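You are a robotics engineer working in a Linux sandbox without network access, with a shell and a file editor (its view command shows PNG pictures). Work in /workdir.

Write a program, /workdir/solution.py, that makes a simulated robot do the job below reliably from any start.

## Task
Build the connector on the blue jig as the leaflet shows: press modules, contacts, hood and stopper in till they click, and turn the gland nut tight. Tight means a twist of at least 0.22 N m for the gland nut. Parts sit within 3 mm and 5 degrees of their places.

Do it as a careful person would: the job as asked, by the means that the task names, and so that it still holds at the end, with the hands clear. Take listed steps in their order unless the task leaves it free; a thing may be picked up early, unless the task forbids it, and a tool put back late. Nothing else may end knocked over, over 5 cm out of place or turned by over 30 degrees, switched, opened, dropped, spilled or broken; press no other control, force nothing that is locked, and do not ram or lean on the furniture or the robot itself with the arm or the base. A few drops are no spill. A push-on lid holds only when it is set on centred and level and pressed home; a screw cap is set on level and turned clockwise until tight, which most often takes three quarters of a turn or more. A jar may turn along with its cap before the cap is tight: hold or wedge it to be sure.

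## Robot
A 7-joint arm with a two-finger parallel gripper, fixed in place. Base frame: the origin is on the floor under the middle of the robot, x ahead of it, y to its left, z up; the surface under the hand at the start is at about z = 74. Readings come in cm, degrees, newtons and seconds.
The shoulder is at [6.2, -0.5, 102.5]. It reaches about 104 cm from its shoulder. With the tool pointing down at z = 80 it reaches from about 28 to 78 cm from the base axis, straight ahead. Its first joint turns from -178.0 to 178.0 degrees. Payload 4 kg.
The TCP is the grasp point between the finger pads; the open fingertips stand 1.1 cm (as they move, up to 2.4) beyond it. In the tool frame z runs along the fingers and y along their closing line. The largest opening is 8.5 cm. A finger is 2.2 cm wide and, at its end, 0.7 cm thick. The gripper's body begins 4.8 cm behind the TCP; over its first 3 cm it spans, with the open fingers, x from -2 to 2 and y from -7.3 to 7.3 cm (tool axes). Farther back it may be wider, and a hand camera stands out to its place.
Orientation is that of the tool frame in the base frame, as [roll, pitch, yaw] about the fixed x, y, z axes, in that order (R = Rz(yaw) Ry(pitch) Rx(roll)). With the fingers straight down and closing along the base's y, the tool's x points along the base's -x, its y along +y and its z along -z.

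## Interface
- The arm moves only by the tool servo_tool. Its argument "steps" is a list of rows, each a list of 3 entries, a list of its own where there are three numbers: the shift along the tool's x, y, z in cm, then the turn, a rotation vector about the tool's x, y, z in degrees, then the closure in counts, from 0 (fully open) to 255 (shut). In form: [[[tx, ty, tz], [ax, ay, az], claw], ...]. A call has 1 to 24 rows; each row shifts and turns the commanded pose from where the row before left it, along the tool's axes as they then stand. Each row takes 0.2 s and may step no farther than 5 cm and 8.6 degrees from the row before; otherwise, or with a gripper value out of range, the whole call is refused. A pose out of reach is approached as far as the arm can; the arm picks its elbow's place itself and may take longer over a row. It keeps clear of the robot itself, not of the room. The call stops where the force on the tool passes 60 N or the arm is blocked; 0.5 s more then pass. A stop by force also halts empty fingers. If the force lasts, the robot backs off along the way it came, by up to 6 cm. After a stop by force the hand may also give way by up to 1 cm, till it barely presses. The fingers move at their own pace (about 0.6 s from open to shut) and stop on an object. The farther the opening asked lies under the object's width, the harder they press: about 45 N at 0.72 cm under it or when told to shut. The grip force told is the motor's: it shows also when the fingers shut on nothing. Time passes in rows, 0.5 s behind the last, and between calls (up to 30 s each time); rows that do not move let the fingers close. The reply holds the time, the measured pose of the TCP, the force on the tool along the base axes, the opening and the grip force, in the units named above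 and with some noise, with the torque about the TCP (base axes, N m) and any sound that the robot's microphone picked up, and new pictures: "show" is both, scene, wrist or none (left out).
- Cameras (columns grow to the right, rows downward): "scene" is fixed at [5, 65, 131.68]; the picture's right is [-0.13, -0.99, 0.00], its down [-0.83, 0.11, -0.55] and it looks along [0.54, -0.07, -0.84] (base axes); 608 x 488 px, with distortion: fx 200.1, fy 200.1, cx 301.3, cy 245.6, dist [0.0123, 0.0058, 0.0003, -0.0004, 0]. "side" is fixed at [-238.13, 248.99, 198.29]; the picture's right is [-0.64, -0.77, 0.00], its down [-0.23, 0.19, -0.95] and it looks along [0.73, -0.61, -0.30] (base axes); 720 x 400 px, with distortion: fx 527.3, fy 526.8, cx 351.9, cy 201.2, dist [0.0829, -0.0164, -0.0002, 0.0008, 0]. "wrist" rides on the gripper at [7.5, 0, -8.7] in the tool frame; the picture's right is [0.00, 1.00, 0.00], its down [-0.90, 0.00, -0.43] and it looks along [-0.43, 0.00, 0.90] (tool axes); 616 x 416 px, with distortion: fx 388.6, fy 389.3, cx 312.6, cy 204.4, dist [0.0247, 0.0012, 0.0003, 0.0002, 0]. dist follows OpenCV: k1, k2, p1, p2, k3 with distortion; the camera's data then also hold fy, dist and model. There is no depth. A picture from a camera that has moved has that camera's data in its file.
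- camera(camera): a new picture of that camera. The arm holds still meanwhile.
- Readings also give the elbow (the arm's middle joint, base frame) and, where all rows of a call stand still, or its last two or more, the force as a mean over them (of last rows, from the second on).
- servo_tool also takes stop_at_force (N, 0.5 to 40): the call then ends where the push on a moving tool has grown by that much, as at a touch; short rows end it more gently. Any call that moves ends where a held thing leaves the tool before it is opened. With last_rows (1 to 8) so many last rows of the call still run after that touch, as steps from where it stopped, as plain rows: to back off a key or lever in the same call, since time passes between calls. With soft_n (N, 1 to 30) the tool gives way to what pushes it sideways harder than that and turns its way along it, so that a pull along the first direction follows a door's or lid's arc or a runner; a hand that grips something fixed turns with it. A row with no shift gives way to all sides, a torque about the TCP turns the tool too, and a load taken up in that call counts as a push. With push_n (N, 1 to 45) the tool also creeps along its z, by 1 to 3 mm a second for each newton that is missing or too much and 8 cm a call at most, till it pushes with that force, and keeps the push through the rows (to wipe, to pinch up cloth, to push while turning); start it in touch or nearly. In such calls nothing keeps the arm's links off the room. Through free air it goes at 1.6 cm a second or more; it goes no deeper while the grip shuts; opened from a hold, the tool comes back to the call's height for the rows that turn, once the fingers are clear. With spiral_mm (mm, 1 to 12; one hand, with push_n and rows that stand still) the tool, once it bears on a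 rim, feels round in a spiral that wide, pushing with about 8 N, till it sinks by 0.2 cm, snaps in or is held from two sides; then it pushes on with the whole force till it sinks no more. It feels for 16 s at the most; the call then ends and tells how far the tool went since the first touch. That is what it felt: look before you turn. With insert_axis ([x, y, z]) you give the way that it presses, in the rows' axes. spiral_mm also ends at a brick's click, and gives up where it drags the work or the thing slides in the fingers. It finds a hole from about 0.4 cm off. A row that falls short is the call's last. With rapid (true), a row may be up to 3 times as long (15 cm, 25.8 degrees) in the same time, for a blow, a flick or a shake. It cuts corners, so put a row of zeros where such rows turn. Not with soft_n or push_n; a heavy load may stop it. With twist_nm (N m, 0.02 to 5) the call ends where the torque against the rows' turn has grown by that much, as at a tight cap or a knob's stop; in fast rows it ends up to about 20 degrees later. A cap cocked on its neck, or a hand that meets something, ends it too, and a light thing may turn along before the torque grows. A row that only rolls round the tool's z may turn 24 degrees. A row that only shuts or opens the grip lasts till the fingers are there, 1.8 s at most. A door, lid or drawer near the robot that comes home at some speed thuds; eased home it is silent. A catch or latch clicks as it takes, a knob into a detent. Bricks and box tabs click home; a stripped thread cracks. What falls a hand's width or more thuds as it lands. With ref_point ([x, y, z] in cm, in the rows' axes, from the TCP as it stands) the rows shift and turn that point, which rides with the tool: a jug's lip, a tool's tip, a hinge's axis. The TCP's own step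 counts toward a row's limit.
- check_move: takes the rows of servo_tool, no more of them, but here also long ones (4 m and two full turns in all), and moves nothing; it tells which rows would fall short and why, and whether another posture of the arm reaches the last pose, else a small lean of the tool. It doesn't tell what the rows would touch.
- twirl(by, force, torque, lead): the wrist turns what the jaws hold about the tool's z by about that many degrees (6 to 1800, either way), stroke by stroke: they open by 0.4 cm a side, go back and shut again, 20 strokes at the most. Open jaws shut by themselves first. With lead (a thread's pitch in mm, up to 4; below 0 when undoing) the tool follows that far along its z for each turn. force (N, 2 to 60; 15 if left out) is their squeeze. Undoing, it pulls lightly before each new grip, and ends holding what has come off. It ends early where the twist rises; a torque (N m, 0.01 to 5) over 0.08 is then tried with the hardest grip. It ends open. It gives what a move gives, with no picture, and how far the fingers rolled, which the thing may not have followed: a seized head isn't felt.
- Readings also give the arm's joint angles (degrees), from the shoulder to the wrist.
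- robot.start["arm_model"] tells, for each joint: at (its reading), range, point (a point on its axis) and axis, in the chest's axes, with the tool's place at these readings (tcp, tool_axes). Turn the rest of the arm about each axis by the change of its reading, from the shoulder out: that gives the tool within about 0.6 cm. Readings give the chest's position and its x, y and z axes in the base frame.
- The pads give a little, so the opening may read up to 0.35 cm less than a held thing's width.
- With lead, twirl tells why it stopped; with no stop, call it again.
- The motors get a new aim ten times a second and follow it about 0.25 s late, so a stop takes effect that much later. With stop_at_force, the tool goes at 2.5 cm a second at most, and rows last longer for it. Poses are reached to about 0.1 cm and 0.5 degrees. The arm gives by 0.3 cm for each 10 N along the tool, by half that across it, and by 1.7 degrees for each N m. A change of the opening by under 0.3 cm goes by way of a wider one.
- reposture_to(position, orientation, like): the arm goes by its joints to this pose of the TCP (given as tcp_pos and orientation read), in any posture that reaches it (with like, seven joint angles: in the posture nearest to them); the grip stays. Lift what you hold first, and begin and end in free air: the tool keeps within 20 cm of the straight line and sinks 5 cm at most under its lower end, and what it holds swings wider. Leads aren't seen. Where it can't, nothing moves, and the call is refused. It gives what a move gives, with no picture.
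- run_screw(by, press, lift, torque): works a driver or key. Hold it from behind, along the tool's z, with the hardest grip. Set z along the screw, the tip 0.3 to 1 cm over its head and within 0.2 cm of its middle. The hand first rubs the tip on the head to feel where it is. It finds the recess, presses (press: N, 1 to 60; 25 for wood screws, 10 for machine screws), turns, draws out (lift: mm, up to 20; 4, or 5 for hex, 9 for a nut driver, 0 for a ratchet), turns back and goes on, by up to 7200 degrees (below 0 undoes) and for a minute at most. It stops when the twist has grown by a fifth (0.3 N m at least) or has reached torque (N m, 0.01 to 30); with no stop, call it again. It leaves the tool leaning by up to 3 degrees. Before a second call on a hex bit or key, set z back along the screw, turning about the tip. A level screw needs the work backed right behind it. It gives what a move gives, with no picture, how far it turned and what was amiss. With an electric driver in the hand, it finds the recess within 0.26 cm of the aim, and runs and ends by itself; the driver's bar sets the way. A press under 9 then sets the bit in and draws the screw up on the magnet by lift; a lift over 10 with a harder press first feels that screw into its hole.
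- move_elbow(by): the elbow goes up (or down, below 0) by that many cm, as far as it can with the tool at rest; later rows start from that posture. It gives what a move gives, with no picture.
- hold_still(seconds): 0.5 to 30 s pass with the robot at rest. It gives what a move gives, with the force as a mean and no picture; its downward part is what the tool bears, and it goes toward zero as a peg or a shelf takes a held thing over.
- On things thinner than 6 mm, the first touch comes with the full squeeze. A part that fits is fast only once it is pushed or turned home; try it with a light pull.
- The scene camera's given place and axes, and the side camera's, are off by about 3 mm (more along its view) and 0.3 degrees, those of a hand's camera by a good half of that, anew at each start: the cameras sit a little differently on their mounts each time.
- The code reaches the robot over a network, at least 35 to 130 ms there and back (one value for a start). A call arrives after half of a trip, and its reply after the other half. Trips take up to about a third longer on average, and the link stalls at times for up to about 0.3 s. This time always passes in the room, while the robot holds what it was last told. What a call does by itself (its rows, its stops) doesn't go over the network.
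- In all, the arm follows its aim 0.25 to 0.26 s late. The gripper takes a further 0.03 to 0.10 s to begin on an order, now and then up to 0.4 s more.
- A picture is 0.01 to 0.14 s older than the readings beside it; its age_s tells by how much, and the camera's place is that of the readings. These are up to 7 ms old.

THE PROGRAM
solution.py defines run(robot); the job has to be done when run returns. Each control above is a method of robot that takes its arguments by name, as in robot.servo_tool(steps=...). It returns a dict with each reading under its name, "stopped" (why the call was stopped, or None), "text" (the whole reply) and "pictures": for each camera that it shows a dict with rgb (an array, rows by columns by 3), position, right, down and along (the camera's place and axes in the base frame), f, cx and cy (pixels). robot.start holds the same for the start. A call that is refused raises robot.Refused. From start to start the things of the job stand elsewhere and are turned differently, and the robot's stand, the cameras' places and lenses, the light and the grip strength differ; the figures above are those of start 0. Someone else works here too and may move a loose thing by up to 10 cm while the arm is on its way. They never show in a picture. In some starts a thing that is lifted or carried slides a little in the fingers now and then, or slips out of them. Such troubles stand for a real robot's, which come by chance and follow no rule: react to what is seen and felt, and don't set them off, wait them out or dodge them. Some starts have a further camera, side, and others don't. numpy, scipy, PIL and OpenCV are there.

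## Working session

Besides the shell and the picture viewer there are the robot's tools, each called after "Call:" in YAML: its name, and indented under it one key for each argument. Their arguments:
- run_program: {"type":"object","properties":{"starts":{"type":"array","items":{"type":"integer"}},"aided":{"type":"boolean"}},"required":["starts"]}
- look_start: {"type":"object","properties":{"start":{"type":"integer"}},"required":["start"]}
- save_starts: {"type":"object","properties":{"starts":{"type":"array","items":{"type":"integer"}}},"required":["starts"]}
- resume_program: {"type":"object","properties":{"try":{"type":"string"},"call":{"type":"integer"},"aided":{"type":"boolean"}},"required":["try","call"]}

Start 0 reads:
time: 0.0
tcp_pos: [48.15, 25.24, 107.99]
orientation: [-180.0, 0.0, -180.0]
force: [-0.7, 0.5, 0.7]
wrist_torque: [0.0, -0.02, -0.02]
grip_width: 8.5
finger_force: 0.1
joint angles: [17.9, 26.7, -22.3, 67.6, 9.8, 87.5, 141.5]
elbow: [23.74, 4.99, 140.19]
chest position: [0.0, 0.0, 102.48]
chest axes: [[1.0, -0.0002, 0.0], [0.0002, 1.0, 0.0], [0.0, 0.0, 1.0]]
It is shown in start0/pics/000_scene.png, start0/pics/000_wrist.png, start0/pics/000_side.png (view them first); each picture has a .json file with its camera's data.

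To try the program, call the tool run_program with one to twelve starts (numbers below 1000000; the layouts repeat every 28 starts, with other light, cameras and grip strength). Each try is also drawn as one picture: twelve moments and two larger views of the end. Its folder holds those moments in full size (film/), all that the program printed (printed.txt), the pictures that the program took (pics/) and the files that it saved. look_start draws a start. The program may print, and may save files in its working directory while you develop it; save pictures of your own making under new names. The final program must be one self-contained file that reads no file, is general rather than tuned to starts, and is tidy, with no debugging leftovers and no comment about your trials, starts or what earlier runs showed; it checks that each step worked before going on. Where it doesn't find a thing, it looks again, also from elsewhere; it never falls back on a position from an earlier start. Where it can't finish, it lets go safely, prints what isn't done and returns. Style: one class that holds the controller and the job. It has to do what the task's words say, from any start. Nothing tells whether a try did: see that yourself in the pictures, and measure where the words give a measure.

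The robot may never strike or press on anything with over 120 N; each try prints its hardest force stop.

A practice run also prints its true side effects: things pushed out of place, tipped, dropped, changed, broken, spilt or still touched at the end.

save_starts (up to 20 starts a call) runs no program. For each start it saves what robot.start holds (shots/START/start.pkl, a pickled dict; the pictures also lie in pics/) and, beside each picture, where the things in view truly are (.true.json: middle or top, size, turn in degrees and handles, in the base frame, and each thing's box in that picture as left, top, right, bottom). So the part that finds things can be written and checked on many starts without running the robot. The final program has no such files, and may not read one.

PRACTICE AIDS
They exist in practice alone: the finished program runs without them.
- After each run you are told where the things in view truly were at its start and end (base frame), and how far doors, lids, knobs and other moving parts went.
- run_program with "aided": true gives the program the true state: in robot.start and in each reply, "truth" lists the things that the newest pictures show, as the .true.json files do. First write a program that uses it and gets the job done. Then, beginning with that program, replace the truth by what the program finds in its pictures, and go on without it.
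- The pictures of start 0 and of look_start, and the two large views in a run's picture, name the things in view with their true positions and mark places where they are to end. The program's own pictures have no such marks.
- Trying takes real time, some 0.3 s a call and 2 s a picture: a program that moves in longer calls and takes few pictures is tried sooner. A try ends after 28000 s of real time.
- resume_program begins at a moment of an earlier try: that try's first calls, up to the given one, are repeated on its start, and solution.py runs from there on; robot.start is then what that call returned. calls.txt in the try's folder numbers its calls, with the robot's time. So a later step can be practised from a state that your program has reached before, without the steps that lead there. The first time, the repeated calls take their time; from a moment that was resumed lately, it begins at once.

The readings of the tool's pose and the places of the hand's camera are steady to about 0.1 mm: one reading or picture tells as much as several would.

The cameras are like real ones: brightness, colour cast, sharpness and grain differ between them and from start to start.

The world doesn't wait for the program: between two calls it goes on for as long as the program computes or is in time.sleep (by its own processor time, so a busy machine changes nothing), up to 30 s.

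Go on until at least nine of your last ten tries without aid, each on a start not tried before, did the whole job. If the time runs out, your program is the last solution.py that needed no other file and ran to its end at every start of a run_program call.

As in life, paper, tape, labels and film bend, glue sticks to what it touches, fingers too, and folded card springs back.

```bash
cd /workdir; ls -laR . | head -50; for f in start0/pics/*.json; do echo $f; cat $f; echo; done; nproc; python3 -V
```

```text
.:
total 16
drwxr-xr-x  4 agent agent 4096 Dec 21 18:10 .
drwxr-xr-x 22 root  root  4096 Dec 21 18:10 ..
drwxr-xr-x  2 agent agent 4096 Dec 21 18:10 pics
drwxr-xr-x  3 agent agent 4096 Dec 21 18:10 start0

./pics:
total 8
drwxr-xr-x 2 agent agent 4096 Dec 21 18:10 .
drwxr-xr-x 4 agent agent 4096 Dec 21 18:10 ..

./start0:
total 12
drwxr-xr-x 3 agent agent 4096 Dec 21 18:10 .
drwxr-xr-x 4 agent agent 4096 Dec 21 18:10 ..
drwxr-xr-x 2 agent agent 4096 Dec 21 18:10 pics

./start0/pics:
total 1068
drwxr-xr-x 2 agent agent   4096 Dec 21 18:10 .
drwxr-xr-x 3 agent agent   4096 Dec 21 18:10 ..
-rw-r--r-- 1 agent agent    271 Jan  1  1970 000_scene.json
-rw-r--r-- 1 agent agent 399993 Jan  1  1970 000_scene.png
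-rw-r--r-- 1 agent agent    278 Jan  1  1970 000_side.json
-rw-r--r-- 1 agent agent 341864 Jan  1  1970 000_side.png
-rw-r--r-- 1 agent agent    271 Jan  1  1970 000_wrist.json
-rw-r--r-- 1 agent agent 326254 Jan  1  1970 000_wrist.png
start0/pics/000_scene.json
{"position": [5.0, 65.0, 131.68], "right": [-0.1316, -0.9913, 0.0], "down": [-0.8296, 0.1101, -0.5473], "along": [0.5426, -0.072, -0.8369], "f": 200.1, "cx": 301.3, "cy": 245.6, "fy": 200.1, "dist": [0.0123, 0.0058, 0.0003, -0.0004, 0], "model": "radial", "age_s": 0.098}
start0/pics/000_side.json
{"position": [-238.13, 248.99, 198.29], "right": [-0.6382, -0.7699, 0.0], "down": [-0.2342, 0.1941, -0.9526], "along": [0.7334, -0.608, -0.3042], "f": 527.3, "cx": 351.9, "cy": 201.2, "fy": 526.8, "dist": [0.0829, -0.0164, -0.0002, 0.0008, 0], "model": "radial", "age_s": 0.108}
start0/pics/000_wrist.json
{"position": [40.35, 25.17, 116.57], "right": [0.0006, 1.0, -0.0004], "down": [0.9029, -0.0004, 0.4299], "along": [0.4299, -0.0006, -0.9029], "f": 388.6, "cx": 312.6, "cy": 204.4, "fy": 389.3, "dist": [0.0247, 0.0012, 0.0003, 0.0002, 0], "model": "radial", "age_s": 0.04}
2
Python 3.13.15
```

View /workdir/start0/pics/000_scene.png

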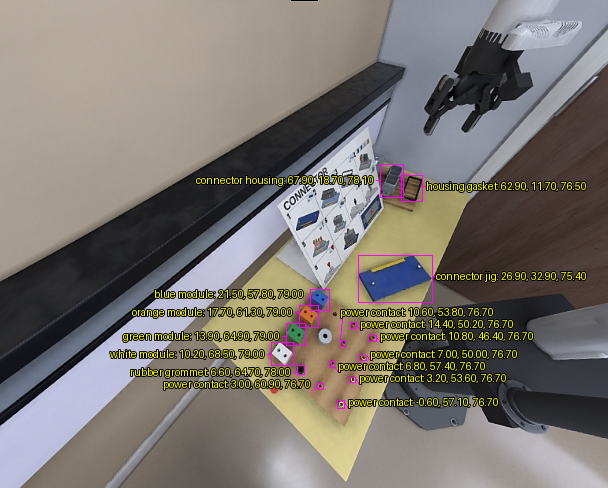

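View /workdir/start0/pics/000_wrist.png

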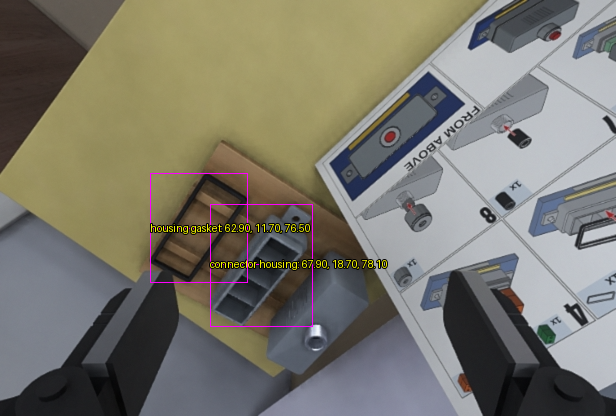

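View /workdir/start0/pics/000_side.png

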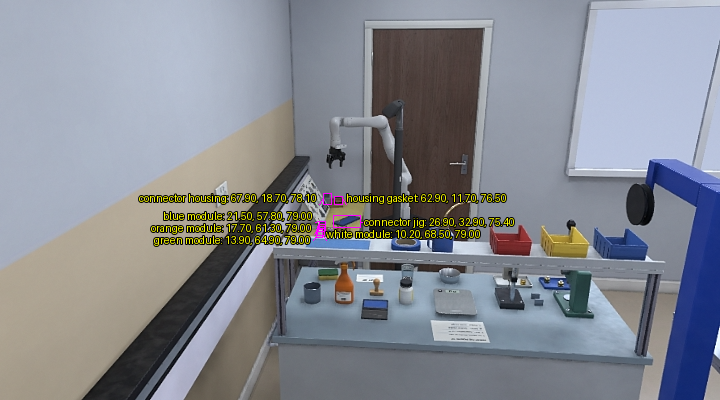

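Call:
save_starts:
  starts: [0,1,2,3,4,5,6,7,8,9,10,11,12,13]

```text
shots/0: start.pkl, pics/000_scene.true.json, pics/000_wrist.true.json, pics/000_side.true.json
shots/1: start.pkl, pics/000_scene.true.json, pics/000_wrist.true.json, pics/000_side.true.json
shots/2: start.pkl, pics/000_scene.true.json, pics/000_wrist.true.json, pics/000_side.true.json
shots/3: start.pkl, pics/000_scene.true.json, pics/000_wrist.true.json, pics/000_side.true.json
shots/4: start.pkl, pics/000_scene.true.json, pics/000_wrist.true.json, pics/000_side.true.json
shots/5: start.pkl, pics/000_scene.true.json, pics/000_wrist.true.json, pics/000_side.true.json
shots/6: start.pkl, pics/000_scene.true.json, pics/000_wrist.true.json, pics/000_side.true.json
shots/7: start.pkl, pics/000_scene.true.json, pics/000_wrist.true.json, pics/000_side.true.json
shots/8: start.pkl, pics/000_scene.true.json, pics/000_wrist.true.json, pics/000_side.true.json
shots/9: start.pkl, pics/000_scene.true.json, pics/000_wrist.true.json, pics/000_side.true.json
shots/10: start.pkl, pics/000_scene.true.json, pics/000_wrist.true.json, pics/000_side.true.json
shots/11: start.pkl, pics/000_scene.true.json, pics/000_wrist.true.json
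shots/12: start.pkl, pics/000_scene.true.json, pics/000_wrist.true.json, pics/000_side.true.json
shots/13: start.pkl, pics/000_scene.true.json, pics/000_wrist.true.json, pics/000_side.true.json
```

Call:
look_start:
  start: 1

```text
time: 0.0
tcp_pos: [13.12, 42.95, 101.01]
orientation: [180.0, 0.0, 180.0]
force: [-0.3, -0.6, -0.2]
wrist_torque: [0.03, 0.0, -0.02]
grip_width: 8.53
finger_force: 0.0
joint angles: [80.6, 19.1, 0.3, 89.9, -0.1, 70.9, 99.7]
elbow: [8.55, 13.72, 142.12]
chest position: [-0.02, -0.01, 102.49]
chest axes: [[1.0, 0.0, 0.0], [0.0, 1.0, 0.0], [0.0, 0.0, 1.0]]
pictures: runs/002_start1/pics/000_scene.png, runs/002_start1/pics/000_wrist.png, runs/002_start1/pics/000_side.png
```

```bash
cd /workdir; cat shots/0/pics/000_scene.true.json; echo; cat shots/0/pics/000_wrist.true.json; echo; python3 -c "
import pickle
d=pickle.load(open('shots/0/start.pkl','rb'))
for k,v in d.items():
    if k=='pictures':
        for c,p in v.items(): print(c,{a:(b if a!='rgb' else b.shape) for a,b in p.items()})
    else: print(k,':',v)
"
```

```text
{"time_s": 0.0, "things": [{"name": "connector jig", "centre": [26.9, 32.9, 75.4], "size": [20.0, 9.0, 2.8], "yaw": 102.0, "tilt": 0, "foot_top_z": [74.0, 76.8], "box": [358, 255, 432, 302]}, {"name": "connector housing", "centre": [67.9, 18.7, 78.1], "size": [18.6, 5.4, 3.8], "yaw": -35.0, "tilt": 0, "foot_top_z": [76.2, 80.0], "box": [380, 164, 403, 197]}, {"name": "housing gasket", "centre": [62.9, 11.7, 76.5], "size": [14.0, 5.6, 0.7], "yaw": -35.0, "tilt": 0, "foot_top_z": [76.2, 76.9], "box": [401, 175, 422, 201]}, {"name": "rubber grommet", "centre": [6.6, 64.7, 78.0], "size": [1.7, 1.7, 2.7], "yaw": -43.0, "tilt": 0, "foot_top_z": [76.7, 79.4], "box": [297, 365, 304, 374]}, {"name": "orange module", "centre":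 [17.7, 61.3, 79.0], "size": [2.8, 3.6, 4.6], "yaw": -43.0, "tilt": 0, "foot_top_z": [76.7, 81.3], "box": [299, 305, 318, 327]}, {"name": "power contact", "centre": [-0.6, 57.1, 76.7], "size": [1.0, 1.0, 4.4], "yaw": -43.0, "tilt": 0, "foot_top_z": [74.5, 78.9], "box": [337, 400, 344, 408]}, {"name": "power contact", "centre": [3.0, 60.9, 76.7], "size": [1.0, 1.0, 4.4], "yaw": -43.0, "tilt": 0, "foot_top_z": [74.5, 78.9], "box": [317, 383, 323, 389]}, {"name": "white module", "centre": [10.2, 68.5, 79.0], "size": [2.8, 3.6, 4.6], "yaw": -43.0, "tilt": 0, "foot_top_z": [76.7, 81.3], "box": [271, 342, 293, 365]}, {"name": "power contact", "centre": [3.2, 53.6, 76.7], "size": [1.0, 1.0, 4.4], "yaw": -43.0, "tilt": 0, "foot_top_z": [74.5, 78.9], "box": [349, 377, 355, 382]}, {"name": "power contact", "centre": [6.8, 57.4, 76.7], "size": [1.0, 1.0, 4.4], "yaw": -43.0, "tilt": 0, "foot_top_z": [74.5, 78.9], "box": [329, 361, 334, 367]}, {"name": "blue module", "centre": [21.5, 57.8, 79.0], "size": [2.8, 3.6, 4.6], "yaw": -43.0, "tilt": 0, "foot_top_z": [76.7, 81.3], "box": [310, 289, 329, 310]}, {"name": "power contact", "centre": [7.0, 50.0, 76.7], "size": [1.0, 1.0, 4.4], "yaw": -43.0, "tilt": 0, "foot_top_z": [74.5, 78.9], "box": [359, 355, 366, 360]}, {"name": "power contact", "centre": [10.6, 53.8, 76.7], "size": [1.0, 1.0, 4.4], "yaw": -43.0, "tilt": 0, "foot_top_z": [74.5, 78.9], "box": [340, 340, 345, 346]}, {"name": "green module", "centre": [13.9, 64.9, 79.0], "size": [2.8, 3.6, 4.6], "yaw": -43.0, "tilt": 0, "foot_top_z": [76.7, 81.3], "box": [286, 323, 305, 345]}, {"name": "power contact", "centre": [10.8, 46.4, 76.7], "size": [1.0, 1.0, 4.4], "yaw": -43.0, "tilt": 0, "foot_top_z": [74.5, 78.9], "box": [368, 335, 376, 341]}, {"name": "power contact", "centre": [14.4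, 50.2, 76.7], "size": [1.0, 1.0, 4.4], "yaw": -43.0, "tilt": 0, "foot_top_z": [74.5, 78.9], "box": [350, 322, 356, 328]}]}
{"time_s": 0.0, "things": [{"name": "connector jig", "centre": [26.9, 32.9, 75.4], "size": [20.0, 9.0, 2.8], "yaw": 102.0, "tilt": 0, "foot_top_z": [74.0, 76.8]}, {"name": "connector housing", "centre": [67.9, 18.7, 78.1], "size": [18.6, 5.4, 3.8], "yaw": -35.0, "tilt": 0, "foot_top_z": [76.2, 80.0], "box": [210, 204, 312, 326]}, {"name": "housing gasket", "centre": [62.9, 11.7, 76.5], "size": [14.0, 5.6, 0.7], "yaw": -35.0, "tilt": 0, "foot_top_z": [76.2, 76.9], "box": [150, 173, 247, 282]}, {"name": "rubber grommet", "centre": [6.6, 64.7, 78.0], "size": [1.7, 1.7, 2.7], "yaw": -43.0, "tilt": 0, "foot_top_z": [76.7, 79.4]}, {"name": "orange module", "centre": [17.7, 61.3, 79.0], "size": [2.8, 3.6, 4.6], "yaw": -43.0, "tilt": 0, "foot_top_z": [76.7, 81.3]}, {"name": "power contact", "centre": [-0.6, 57.1, 76.7], "size": [1.0, 1.0, 4.4], "yaw": -43.0, "tilt": 0, "foot_top_z": [74.5, 78.9]}, {"name": "power contact", "centre": [3.0, 60.9, 76.7], "size": [1.0, 1.0, 4.4], "yaw": -43.0, "tilt": 0, "foot_top_z": [74.5, 78.9]}, {"name": "white module", "centre": [10.2, 68.5, 79.0], "size": [2.8, 3.6, 4.6], "yaw": -43.0, "tilt": 0, "foot_top_z": [76.7, 81.3]}, {"name": "power contact", "centre": [3.2, 53.6, 76.7], "size": [1.0, 1.0, 4.4], "yaw": -43.0, "tilt": 0, "foot_top_z": [74.5, 78.9]}, {"name": "power contact", "centre": [6.8, 57.4, 76.7], "size": [1.0, 1.0, 4.4], "yaw": -43.0, "tilt": 0, "foot_top_z": [74.5, 78.9]}, {"name": "blue module", "centre": [21.5, 57.8, 79.0], "size": [2.8, 3.6, 4.6], "yaw": -43.0, "tilt": 0, "foot_top_z": [76.7, 81.3]}, {"name": "power contact", "centre": [7.0, 50.0, 76.7], "size": [1.0, 1.0, 4.4], "yaw": -43.0, "tilt": 0,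 "foot_top_z": [74.5, 78.9]}, {"name": "power contact", "centre": [10.6, 53.8, 76.7], "size": [1.0, 1.0, 4.4], "yaw": -43.0, "tilt": 0, "foot_top_z": [74.5, 78.9]}, {"name": "green module", "centre": [13.9, 64.9, 79.0], "size": [2.8, 3.6, 4.6], "yaw": -43.0, "tilt": 0, "foot_top_z": [76.7, 81.3]}, {"name": "power contact", "centre": [10.8, 46.4, 76.7], "size": [1.0, 1.0, 4.4], "yaw": -43.0, "tilt": 0, "foot_top_z": [74.5, 78.9]}, {"name": "power contact", "centre": [14.4, 50.2, 76.7], "size": [1.0, 1.0, 4.4], "yaw": -43.0, "tilt": 0, "foot_top_z": [74.5, 78.9]}]}
stopped : None
text : time: 0.0
tcp_pos: [48.15, 25.24, 107.99]
orientation: [-180.0, 0.0, -180.0]
force: [-0.7, 0.5, 0.7]
wrist_torque: [0.0, -0.02, -0.02]
grip_width: 8.5
finger_force: 0.1
joint angles: [17.9, 26.7, -22.3, 67.6, 9.8, 87.5, 141.5]
elbow: [23.74, 4.99, 140.19]
chest position: [0.0, 0.0, 102.48]
chest axes: [[1.0, -0.0002, 0.0], [0.0002, 1.0, 0.0], [0.0, 0.0, 1.0]]
time : 0.0
tcp_pos : [48.15, 25.24, 107.99]
orientation : [-180.0, 0.0, -180.0]
force : [-0.7, 0.5, 0.7]
wrist_torque : [0.0, -0.02, -0.02]
grip_width : 8.5
finger_force : 0.1
joint angles : [17.9, 26.7, -22.3, 67.6, 9.8, 87.5, 141.5]
elbow : [23.74, 4.99, 140.19]
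chest position : [0.0, 0.0, 102.48]
chest axes : [[1.0, -0.0002, 0.0], [0.0002, 1.0, 0.0], [0.0, 0.0, 1.0]]
scene {'position': array([  5.  ,  65.  , 131.68]), 'right': array([-0.1316, -0.9913,  0.    ]), 'down': array([-0.8296,  0.1101, -0.5473]), 'along': array([ 0.5426, -0.072 , -0.8369]), 'f': 200.1, 'cx': 301.3, 'cy': 245.6, 'fy': 200.1, 'dist': array([ 0.0123,  0.0058,  0.0003, -0.0004,  0.    ]), 'model': 'radial', 'age_s': 0.098, 'rgb': (488, 608, 3)}
wrist {'position': array([ 40.35,  25.17, 116.57]), 'right': array([ 6.e-04,  1.e+00, -4.e-04]), 'down': array([ 9.029e-01, -4.000e-04,  4.299e-01]), 'along': array([ 4.299e-01, -6.000e-04, -9.029e-01]), 'f': 388.6, 'cx': 312.6, 'cy': 204.4, 'fy': 389.3, 'dist': array([0.0247, 0.0012, 0.0003, 0.0002, 0.    ]), 'model': 'radial', 'age_s': 0.04, 'rgb': (416, 616, 3)}
side {'position': array([-238.13,  248.99,  198.29]), 'right': array([-0.6382, -0.7699,  0.    ]), 'down': array([-0.2342,  0.1941, -0.9526]), 'along': array([ 0.7334, -0.608 , -0.3042]), 'f': 527.3, 'cx': 351.9, 'cy': 201.2, 'fy': 526.8, 'dist': array([ 0.0829, -0.0164, -0.0002,  0.0008,  0.    ]), 'model': 'radial', 'age_s': 0.108, 'rgb': (400, 720, 3)}
arm_model : {'at': [17.9, 26.66, -22.33, 67.57, 9.83, 87.54, 141.5], 'range': [[-175.0, 175.0], [-126.0, 126.0], [-175.0, 175.0], [2.0, 145.0], [-175.0, 175.0], [-117.0, 117.0], [-175.0, 175.0]], 'point': [[6.0, 0.0, -12.84], [6.16, -0.51, 0.0], [15.35, 1.78, 18.8], [23.94, 5.18, 37.71], [39.86, 18.63, 36.93], [48.13, 25.23, 36.47], [48.12, 25.25, 19.73]], 'axis': [[0.0, 0.0, 1.0], [-0.3074, 0.9516, 0.0], [-0.427, -0.1379, -0.8936], [-0.6074, 0.7759, 0.1705], [-0.7821, -0.6217, 0.0428], [-0.6222, 0.7828, 0.0], [-0.0001, 0.0, 1.0]], 'slides': [False, False, False, False, False, False, False], 'tcp': [48.12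, 25.25, 5.52], 'tool_axes': [[-1.0, 0.0003, -0.0001], [0.0003, 1.0, 0.0], [0.0001, 0.0, -1.0]]}
```

View /workdir/runs/002_start1/pics/000_scene.png

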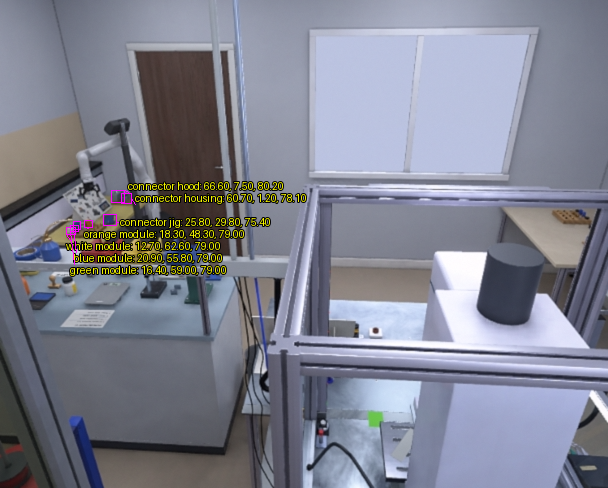

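View /workdir/runs/002_start1/pics/000_wrist.png

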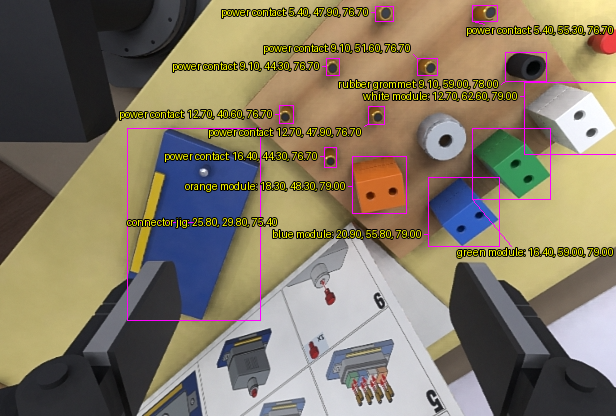

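```bash
cd /workdir; mkdir -p tmp; cat > mont.py <<'E'
import sys,cv2,numpy as np
def mont(files,out,cols=3,scale=1.0,labels=None):
    ims=[cv2.imread(f) if isinstance(f,str) else f for f in files]
    h=max(i.shape[0] for i in ims); w=max(i.shape[1] for i in ims)
    rows=(len(ims)+cols-1)//cols
    M=np.zeros((rows*h,cols*w,3),np.uint8)
    for k,i in enumerate(ims):
        i=i.copy()
        if labels: cv2.putText(i,str(labels[k]),(5,20),0,0.7,(0,0,255),2)
        M[k//cols*h:k//cols*h+i.shape[0],k%cols*w:k%cols*w+i.shape[1]]=i
    if scale!=1: M=cv2.resize(M,None,fx=scale,fy=scale,interpolation=cv2.INTER_AREA if scale<1 else cv2.INTER_CUBIC)
    cv2.imwrite(out,M)
if __name__=='__main__':
    mont(sys.argv[4:],sys.argv[1],int(sys.argv[2]),float(sys.argv[3]),[f.split('/')[-1][:12] for f in sys.argv[4:]])
E
python3 -c "
from mont import *
mont([f'shots/{i}/pics/000_scene.png' for i in range(2,14)],'tmp/a.png',4,0.75,list(range(2,14)))
mont([f'shots/{i}/pics/000_wrist.png' for i in range(2,14)],'tmp/b.png',4,0.75,list(range(2,14)))
"
python3 - <<'E'
import json,pickle,glob
for i in range(14):
    d=pickle.load(open(f'/workdir/shots/{i}/start.pkl','rb'))
    print(i,d['tcp_pos'],d['orientation'],d['joint angles'],d['chest position'],d['pictures']['scene']['position'], d['pictures']['wrist']['f'],d['pictures']['wrist']['rgb'].shape)
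    T={}
    for f in glob.glob(f'/workdir/shots/{i}/pics/*.true.json'):
        for t in json.load(open(f))['things']:
            T[(t['name'],tuple(t['centre']))]=t
    print('   ',[(k[0].replace('connector ',''),k[1],t['yaw']) for k,t in T.items() if 'contact' not in k[0] and 'module' not in k[0]])
E
```

```text
0 [48.15, 25.24, 107.99] [-180.0, 0.0, -180.0] [17.9, 26.7, -22.3, 67.6, 9.8, 87.5, 141.5] [0.0, 0.0, 102.48] [  5.    65.   131.68] 388.6 (416, 616, 3)
    [('jig', (26.9, 32.9, 75.4), 102.0), ('housing', (67.9, 18.7, 78.1), -35.0), ('housing gasket', (62.9, 11.7, 76.5), -35.0), ('rubber grommet', (6.6, 64.7, 78.0), -43.0)]
1 [13.12, 42.95, 101.01] [180.0, 0.0, 180.0] [80.6, 19.1, 0.3, 89.9, -0.1, 70.9, 99.7] [-0.02, -0.01, 102.49] [-334.09  128.71  217.21] 388.6 (416, 616, 3)
    [('jig', (25.8, 29.8, 75.4), -22.0), ('housing', (60.7, 1.2, 78.1), -43.0), ('housing gasket', (54.9, -5.1, 76.5), -43.0), ('rubber grommet', (9.1, 59.0, 78.0), -45.0), ('hood', (66.6, 7.5, 80.2), -43.0)]
2 [48.15, 7.67, 101.16] [-180.0, 0.1, 179.9] [-25.0, 26.8, -53.2, 89.7, 22.0, 74.5, 148.8] [0.01, 0.01, 102.48] [-330.73  112.72  223.04] 388.6 (416, 616, 3)
    [('jig', (30.6, 32.9, 75.4), 18.0), ('housing', (72.2, 8.5, 78.1), -36.0), ('housing gasket', (67.2, 1.6, 76.5), -36.0), ('hood', (77.3, 15.5, 80.2), -36.0), ('gland nut', (26.2, 60.5, 78.0), -49.0), ('shell rest', (72.2, 8.5, 75.1), -36.0), ('leaflet', (54.4, 40.2, 87.3), -45.0)]
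3 [31.84, 31.55, 103.25] [-180.0, 0.0, 180.0] [45.5, 14.9, -6.6, 91.8, 1.8, 73.4, 127.7] [-0.01, 0.01, 102.48] [ 22.    65.   131.68] 388.6 (416, 616, 3)
    [('jig', (44.8, 32.5, 75.4), -97.0), ('housing', (60.9, 18.6, 76.5), 22.0), ('housing gasket', (68.3, 5.3, 76.5), -47.0), ('rubber grommet', (23.1, 68.7, 78.0), -45.0)]
4 [37.16, 28.12, 108.11] [-180.0, 0.0, 180.0] [35.9, 15.2, -8.0, 82.4, 2.1, 82.5, 136.0] [-0.01, 0.01, 102.48] [-355.87  149.38  228.06] 388.6 (416, 616, 3)
    [('jig', (45.0, 17.3, 75.4), 14.0), ('housing', (70.9, 6.6, 78.1), -54.0), ('housing gasket', (63.9, 1.6, 76.5), -54.0), ('hood', (77.9, 11.7, 80.2), -54.0), ('gland nut', (20.8, 53.2, 78.0), -44.0), ('leaflet', (54.3, 40.0, 87.3), -46.0), ('parts block', (19.0, 51.3, 75.6), -44.0)]
5 [2.47, 45.9, 100.39] [180.0, 0.0, 180.0] [93.3, 22.7, -1.3, 85.7, 0.5, 71.5, 85.3] [-0.0, 0.01, 102.48] [-343.12  124.71  209.5 ] 388.6 (416, 616, 3)
    [('jig', (33.1, 40.3, 75.4), -44.0), ('housing', (70.3, 20.3, 78.1), -32.0), ('housing gasket', (65.7, 13.0, 76.5), -32.0), ('rubber grommet', (9.6, 71.4, 78.0), -41.0)]
6 [45.38, 7.35, 108.54] [180.0, 0.0, -180.0] [-33.3, 23.3, -65.3, 83.9, 21.1, 86.2, 148.4] [0.01, 0.02, 102.5] [-370.53  103.47  220.13] 388.6 (416, 616, 3)
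    [('jig', (37.3, 32.6, 75.4), -140.0), ('housing', (49.9, 15.7, 75.9), 73.0), ('housing gasket', (69.3, 3.7, 76.5), -38.0), ('hood', (90.2, 14.9, 78.6), -97.0), ('gland nut', (22.0, 55.1, 78.0), -47.0), ('shell rest', (74.6, 10.5, 75.1), -38.0)]
7 [44.51, 24.41, 108.69] [-180.0, 0.0, -180.0] [19.0, 21.2, -20.3, 74.1, 7.2, 85.9, 141.5] [-0.02, -0.01, 102.48] [ 22.    50.   131.69] 388.6 (416, 616, 3)
    [('jig', (41.2, 6.3, 75.4), 74.0), ('housing', (55.4, -24.5, 78.1), -85.0), ('housing gasket', (46.9, -25.2, 76.5), -85.0), ('rubber grommet', (52.5, 53.8, 78.0), -90.0)]
8 [36.5, 29.57, 99.35] [179.8, -0.1, 179.9] [40.1, 18.8, -5.0, 93.8, 1.6, 67.4, 134.5] [0.0, -0.01, 102.47] [-342.64  101.88  209.66] 388.6 (416, 616, 3)
    [('jig', (45.5, 24.7, 75.4), -147.0), ('housing', (66.4, 7.7, 78.1), -38.0), ('housing gasket', (61.1, 1.0, 76.5), -38.0), ('hood', (75.7, 20.2, 78.0), -46.0), ('gland nut', (19.1, 59.6, 78.0), -43.0), ('gland stopper', (27.9, 38.5, 75.3), 35.0), ('leaflet', (54.4, 47.3, 87.3), -45.0), ('parts block', (17.3, 57.7, 75.6), -43.0), ('shell rest', (66.4, 7.7, 75.1), -38.0)]
9 [34.26, 30.62, 105.23] [179.9, 0.0, 180.0] [46.6, 15.2, -0.6, 87.5, 0.1, 77.3, 132.7] [-0.01, 0.01, 102.48] [-171.19  258.    222.25] 388.6 (416, 616, 3)
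    [('jig', (38.8, 22.8, 75.4), -52.0), ('housing', (67.9, 12.0, 78.1), -38.0), ('housing gasket', (62.6, 5.2, 76.5), -38.0), ('hood', (73.1, 18.8, 80.2), -38.0), ('gland nut', (22.0, 65.0, 78.0), -48.0), ('leaflet', (52.2, 45.9, 87.3), -44.0)]
10 [47.68, 26.08, 102.98] [180.0, 0.0, 180.0] [22.0, 27.0, -16.3, 75.4, 7.5, 78.6, 142.0] [0.0, -0.02, 102.48] [-161.61  337.77  198.88] 388.6 (416, 616, 3)
    [('jig', (37.2, -3.8, 75.4), 120.0), ('housing', (46.5, -30.2, 78.1), -101.0), ('housing gasket', (38.1, -28.6, 76.5), -101.0), ('rubber grommet', (47.4, 47.3, 78.0), -101.0), ('hood', (62.6, -36.7, 78.7), 118.0), ('gland nut', (45.9, 39.7, 78.0), -101.0), ('gland stopper', (43.0, 10.5, 75.3), 28.0), ('parts block', (43.3, 40.2, 75.6), -101.0)]
11 [11.93, 47.2, 98.65] [-180.0, 0.0, -180.0] [81.7, 25.5, -1.5, 84.8, 0.7, 69.7, 96.7] [0.02, 0.01, 102.5] [ 40.    65.   147.63] 388.6 (416, 616, 3)
    [('jig', (31.5, 38.5, 75.4), -45.0), ('housing', (59.2, 15.6, 78.1), -54.0), ('housing gasket', (52.3, 10.5, 76.5), -54.0), ('rubber grommet', (6.2, 74.9, 78.0), -43.0)]
12 [42.32, 18.01, 107.98] [180.0, 0.0, 180.0] [2.3, 15.6, -32.1, 84.6, 8.3, 82.2, 145.4] [-0.0, -0.01, 102.48] [ 22.    65.   132.08] 388.6 (416, 616, 3)
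    [('jig', (39.1, 36.5, 75.4), 122.0), ('housing', (59.1, 19.3, 78.1), -42.0), ('housing gasket', (53.3, 12.9, 76.5), -42.0), ('rubber grommet', (5.9, 73.6, 78.0), -36.0), ('hood', (64.8, 25.7, 80.2), -42.0), ('gland nut', (12.2, 69.1, 78.0), -36.0)]
13 [44.93, 9.87, 108.84] [-180.0, 0.0, 180.0] [-31.6, 25.9, -71.1, 83.2, 24.4, 88.0, 141.5] [0.0, 0.0, 102.49] [-337.01  120.25  199.4 ] 388.6 (416, 616, 3)
    [('jig', (29.4, 36.2, 75.4), 151.0), ('housing', (46.8, 23.6, 75.9), 98.0), ('housing gasket', (60.2, 1.1, 76.5), -48.0), ('hood', (72.8, 12.8, 80.2), -48.0), ('gland nut', (16.7, 63.8, 78.0), 38.0), ('shell rest', (66.5, 6.9, 75.1), -48.0), ('leaflet', (53.6, 45.7, 87.3), -45.0)]
```

View /workdir/tmp/a.png

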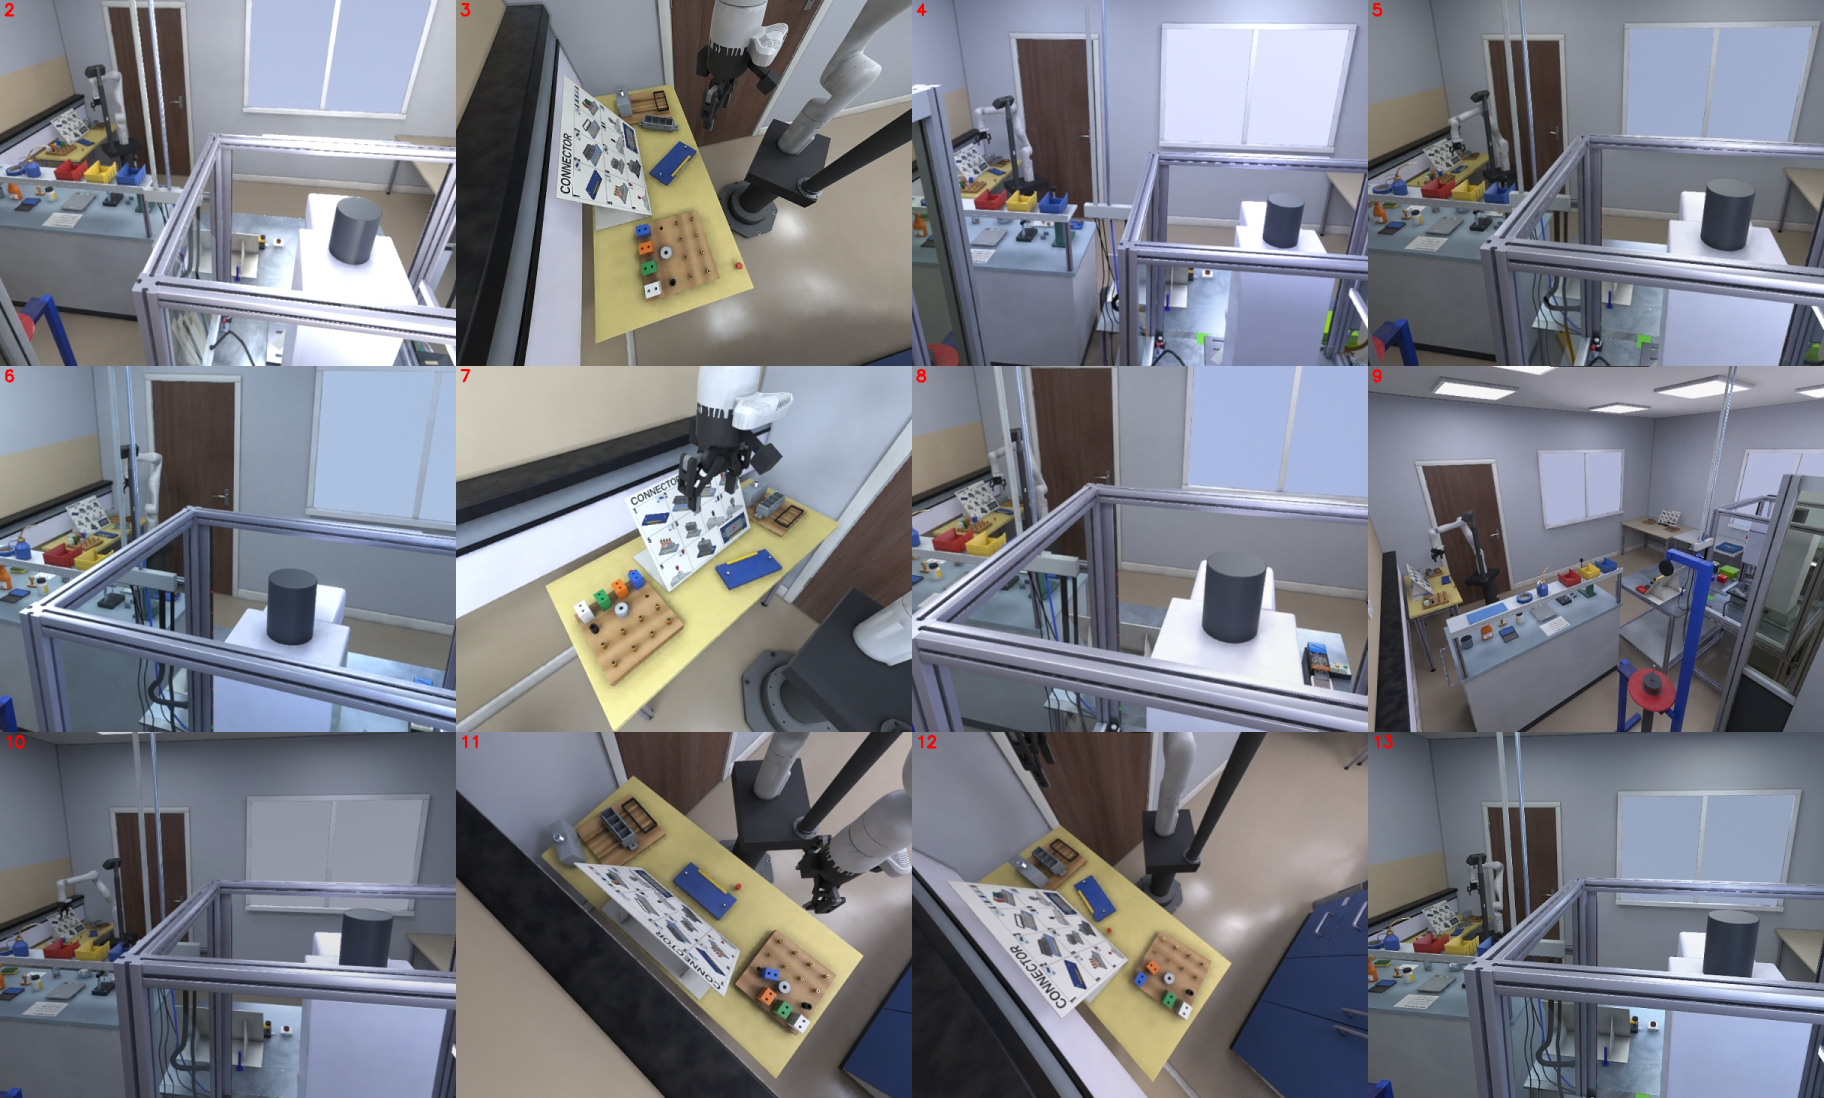

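View /workdir/tmp/b.png

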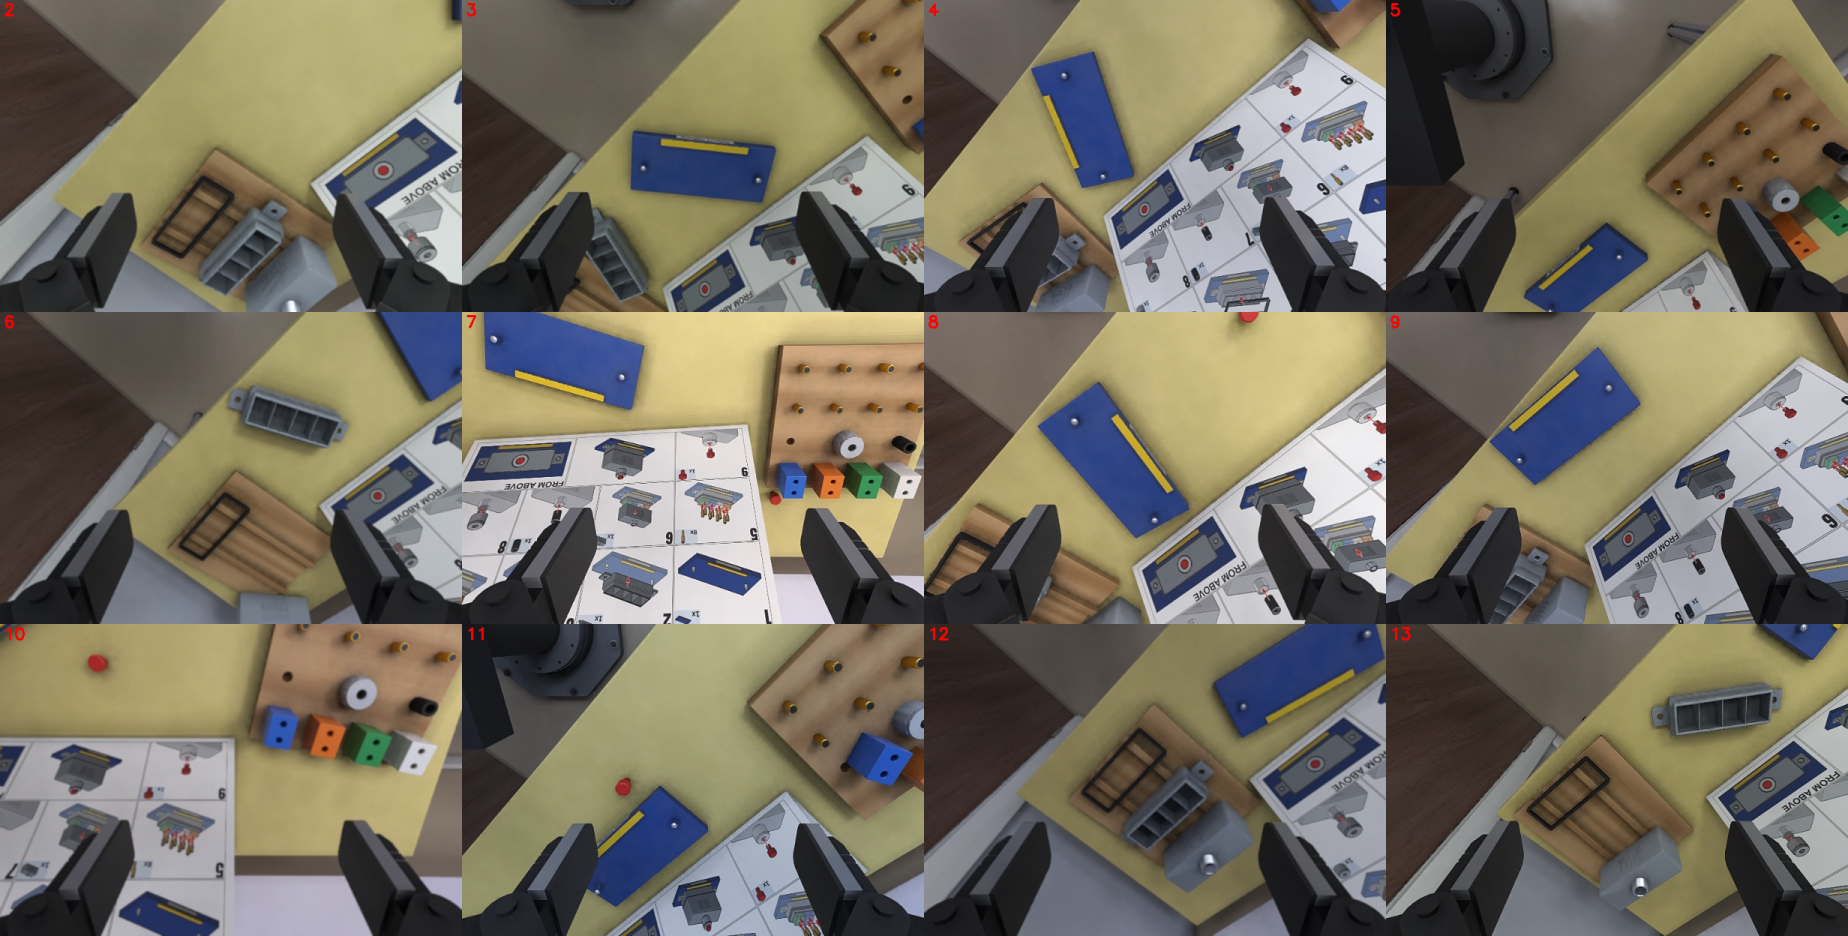

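Call:
save_starts:
  starts: [14,15,16,17,18,19,20,21,22,23,24,25,26,27,28,29]

```text
shots/14: start.pkl, pics/000_scene.true.json, pics/000_wrist.true.json, pics/000_side.true.json
shots/15: start.pkl, pics/000_scene.true.json, pics/000_wrist.true.json, pics/000_side.true.json
shots/16: start.pkl, pics/000_scene.true.json, pics/000_wrist.true.json, pics/000_side.true.json
shots/17: start.pkl, pics/000_scene.true.json, pics/000_wrist.true.json, pics/000_side.true.json
shots/18: start.pkl, pics/000_scene.true.json, pics/000_wrist.true.json, pics/000_side.true.json
shots/19: start.pkl, pics/000_scene.true.json, pics/000_wrist.true.json
shots/20: start.pkl, pics/000_scene.true.json, pics/000_wrist.true.json, pics/000_side.true.json
shots/21: start.pkl, pics/000_scene.true.json, pics/000_wrist.true.json, pics/000_side.true.json
shots/22: start.pkl, pics/000_scene.true.json, pics/000_wrist.true.json, pics/000_side.true.json
shots/23: start.pkl, pics/000_scene.true.json, pics/000_wrist.true.json, pics/000_side.true.json
shots/24: start.pkl, pics/000_scene.true.json, pics/000_wrist.true.json
shots/25: start.pkl, pics/000_scene.true.json, pics/000_wrist.true.json, pics/000_side.true.json
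shots/26: start.pkl, pics/000_scene.true.json, pics/000_wrist.true.json, pics/000_side.true.json
shots/27: start.pkl, pics/000_scene.true.json, pics/000_wrist.true.json, pics/000_side.true.json
shots/28: start.pkl, pics/000_scene.true.json, pics/000_wrist.true.json, pics/000_side.true.json
shots/29: start.pkl, pics/000_scene.true.json, pics/000_wrist.true.json, pics/000_side.true.json
```

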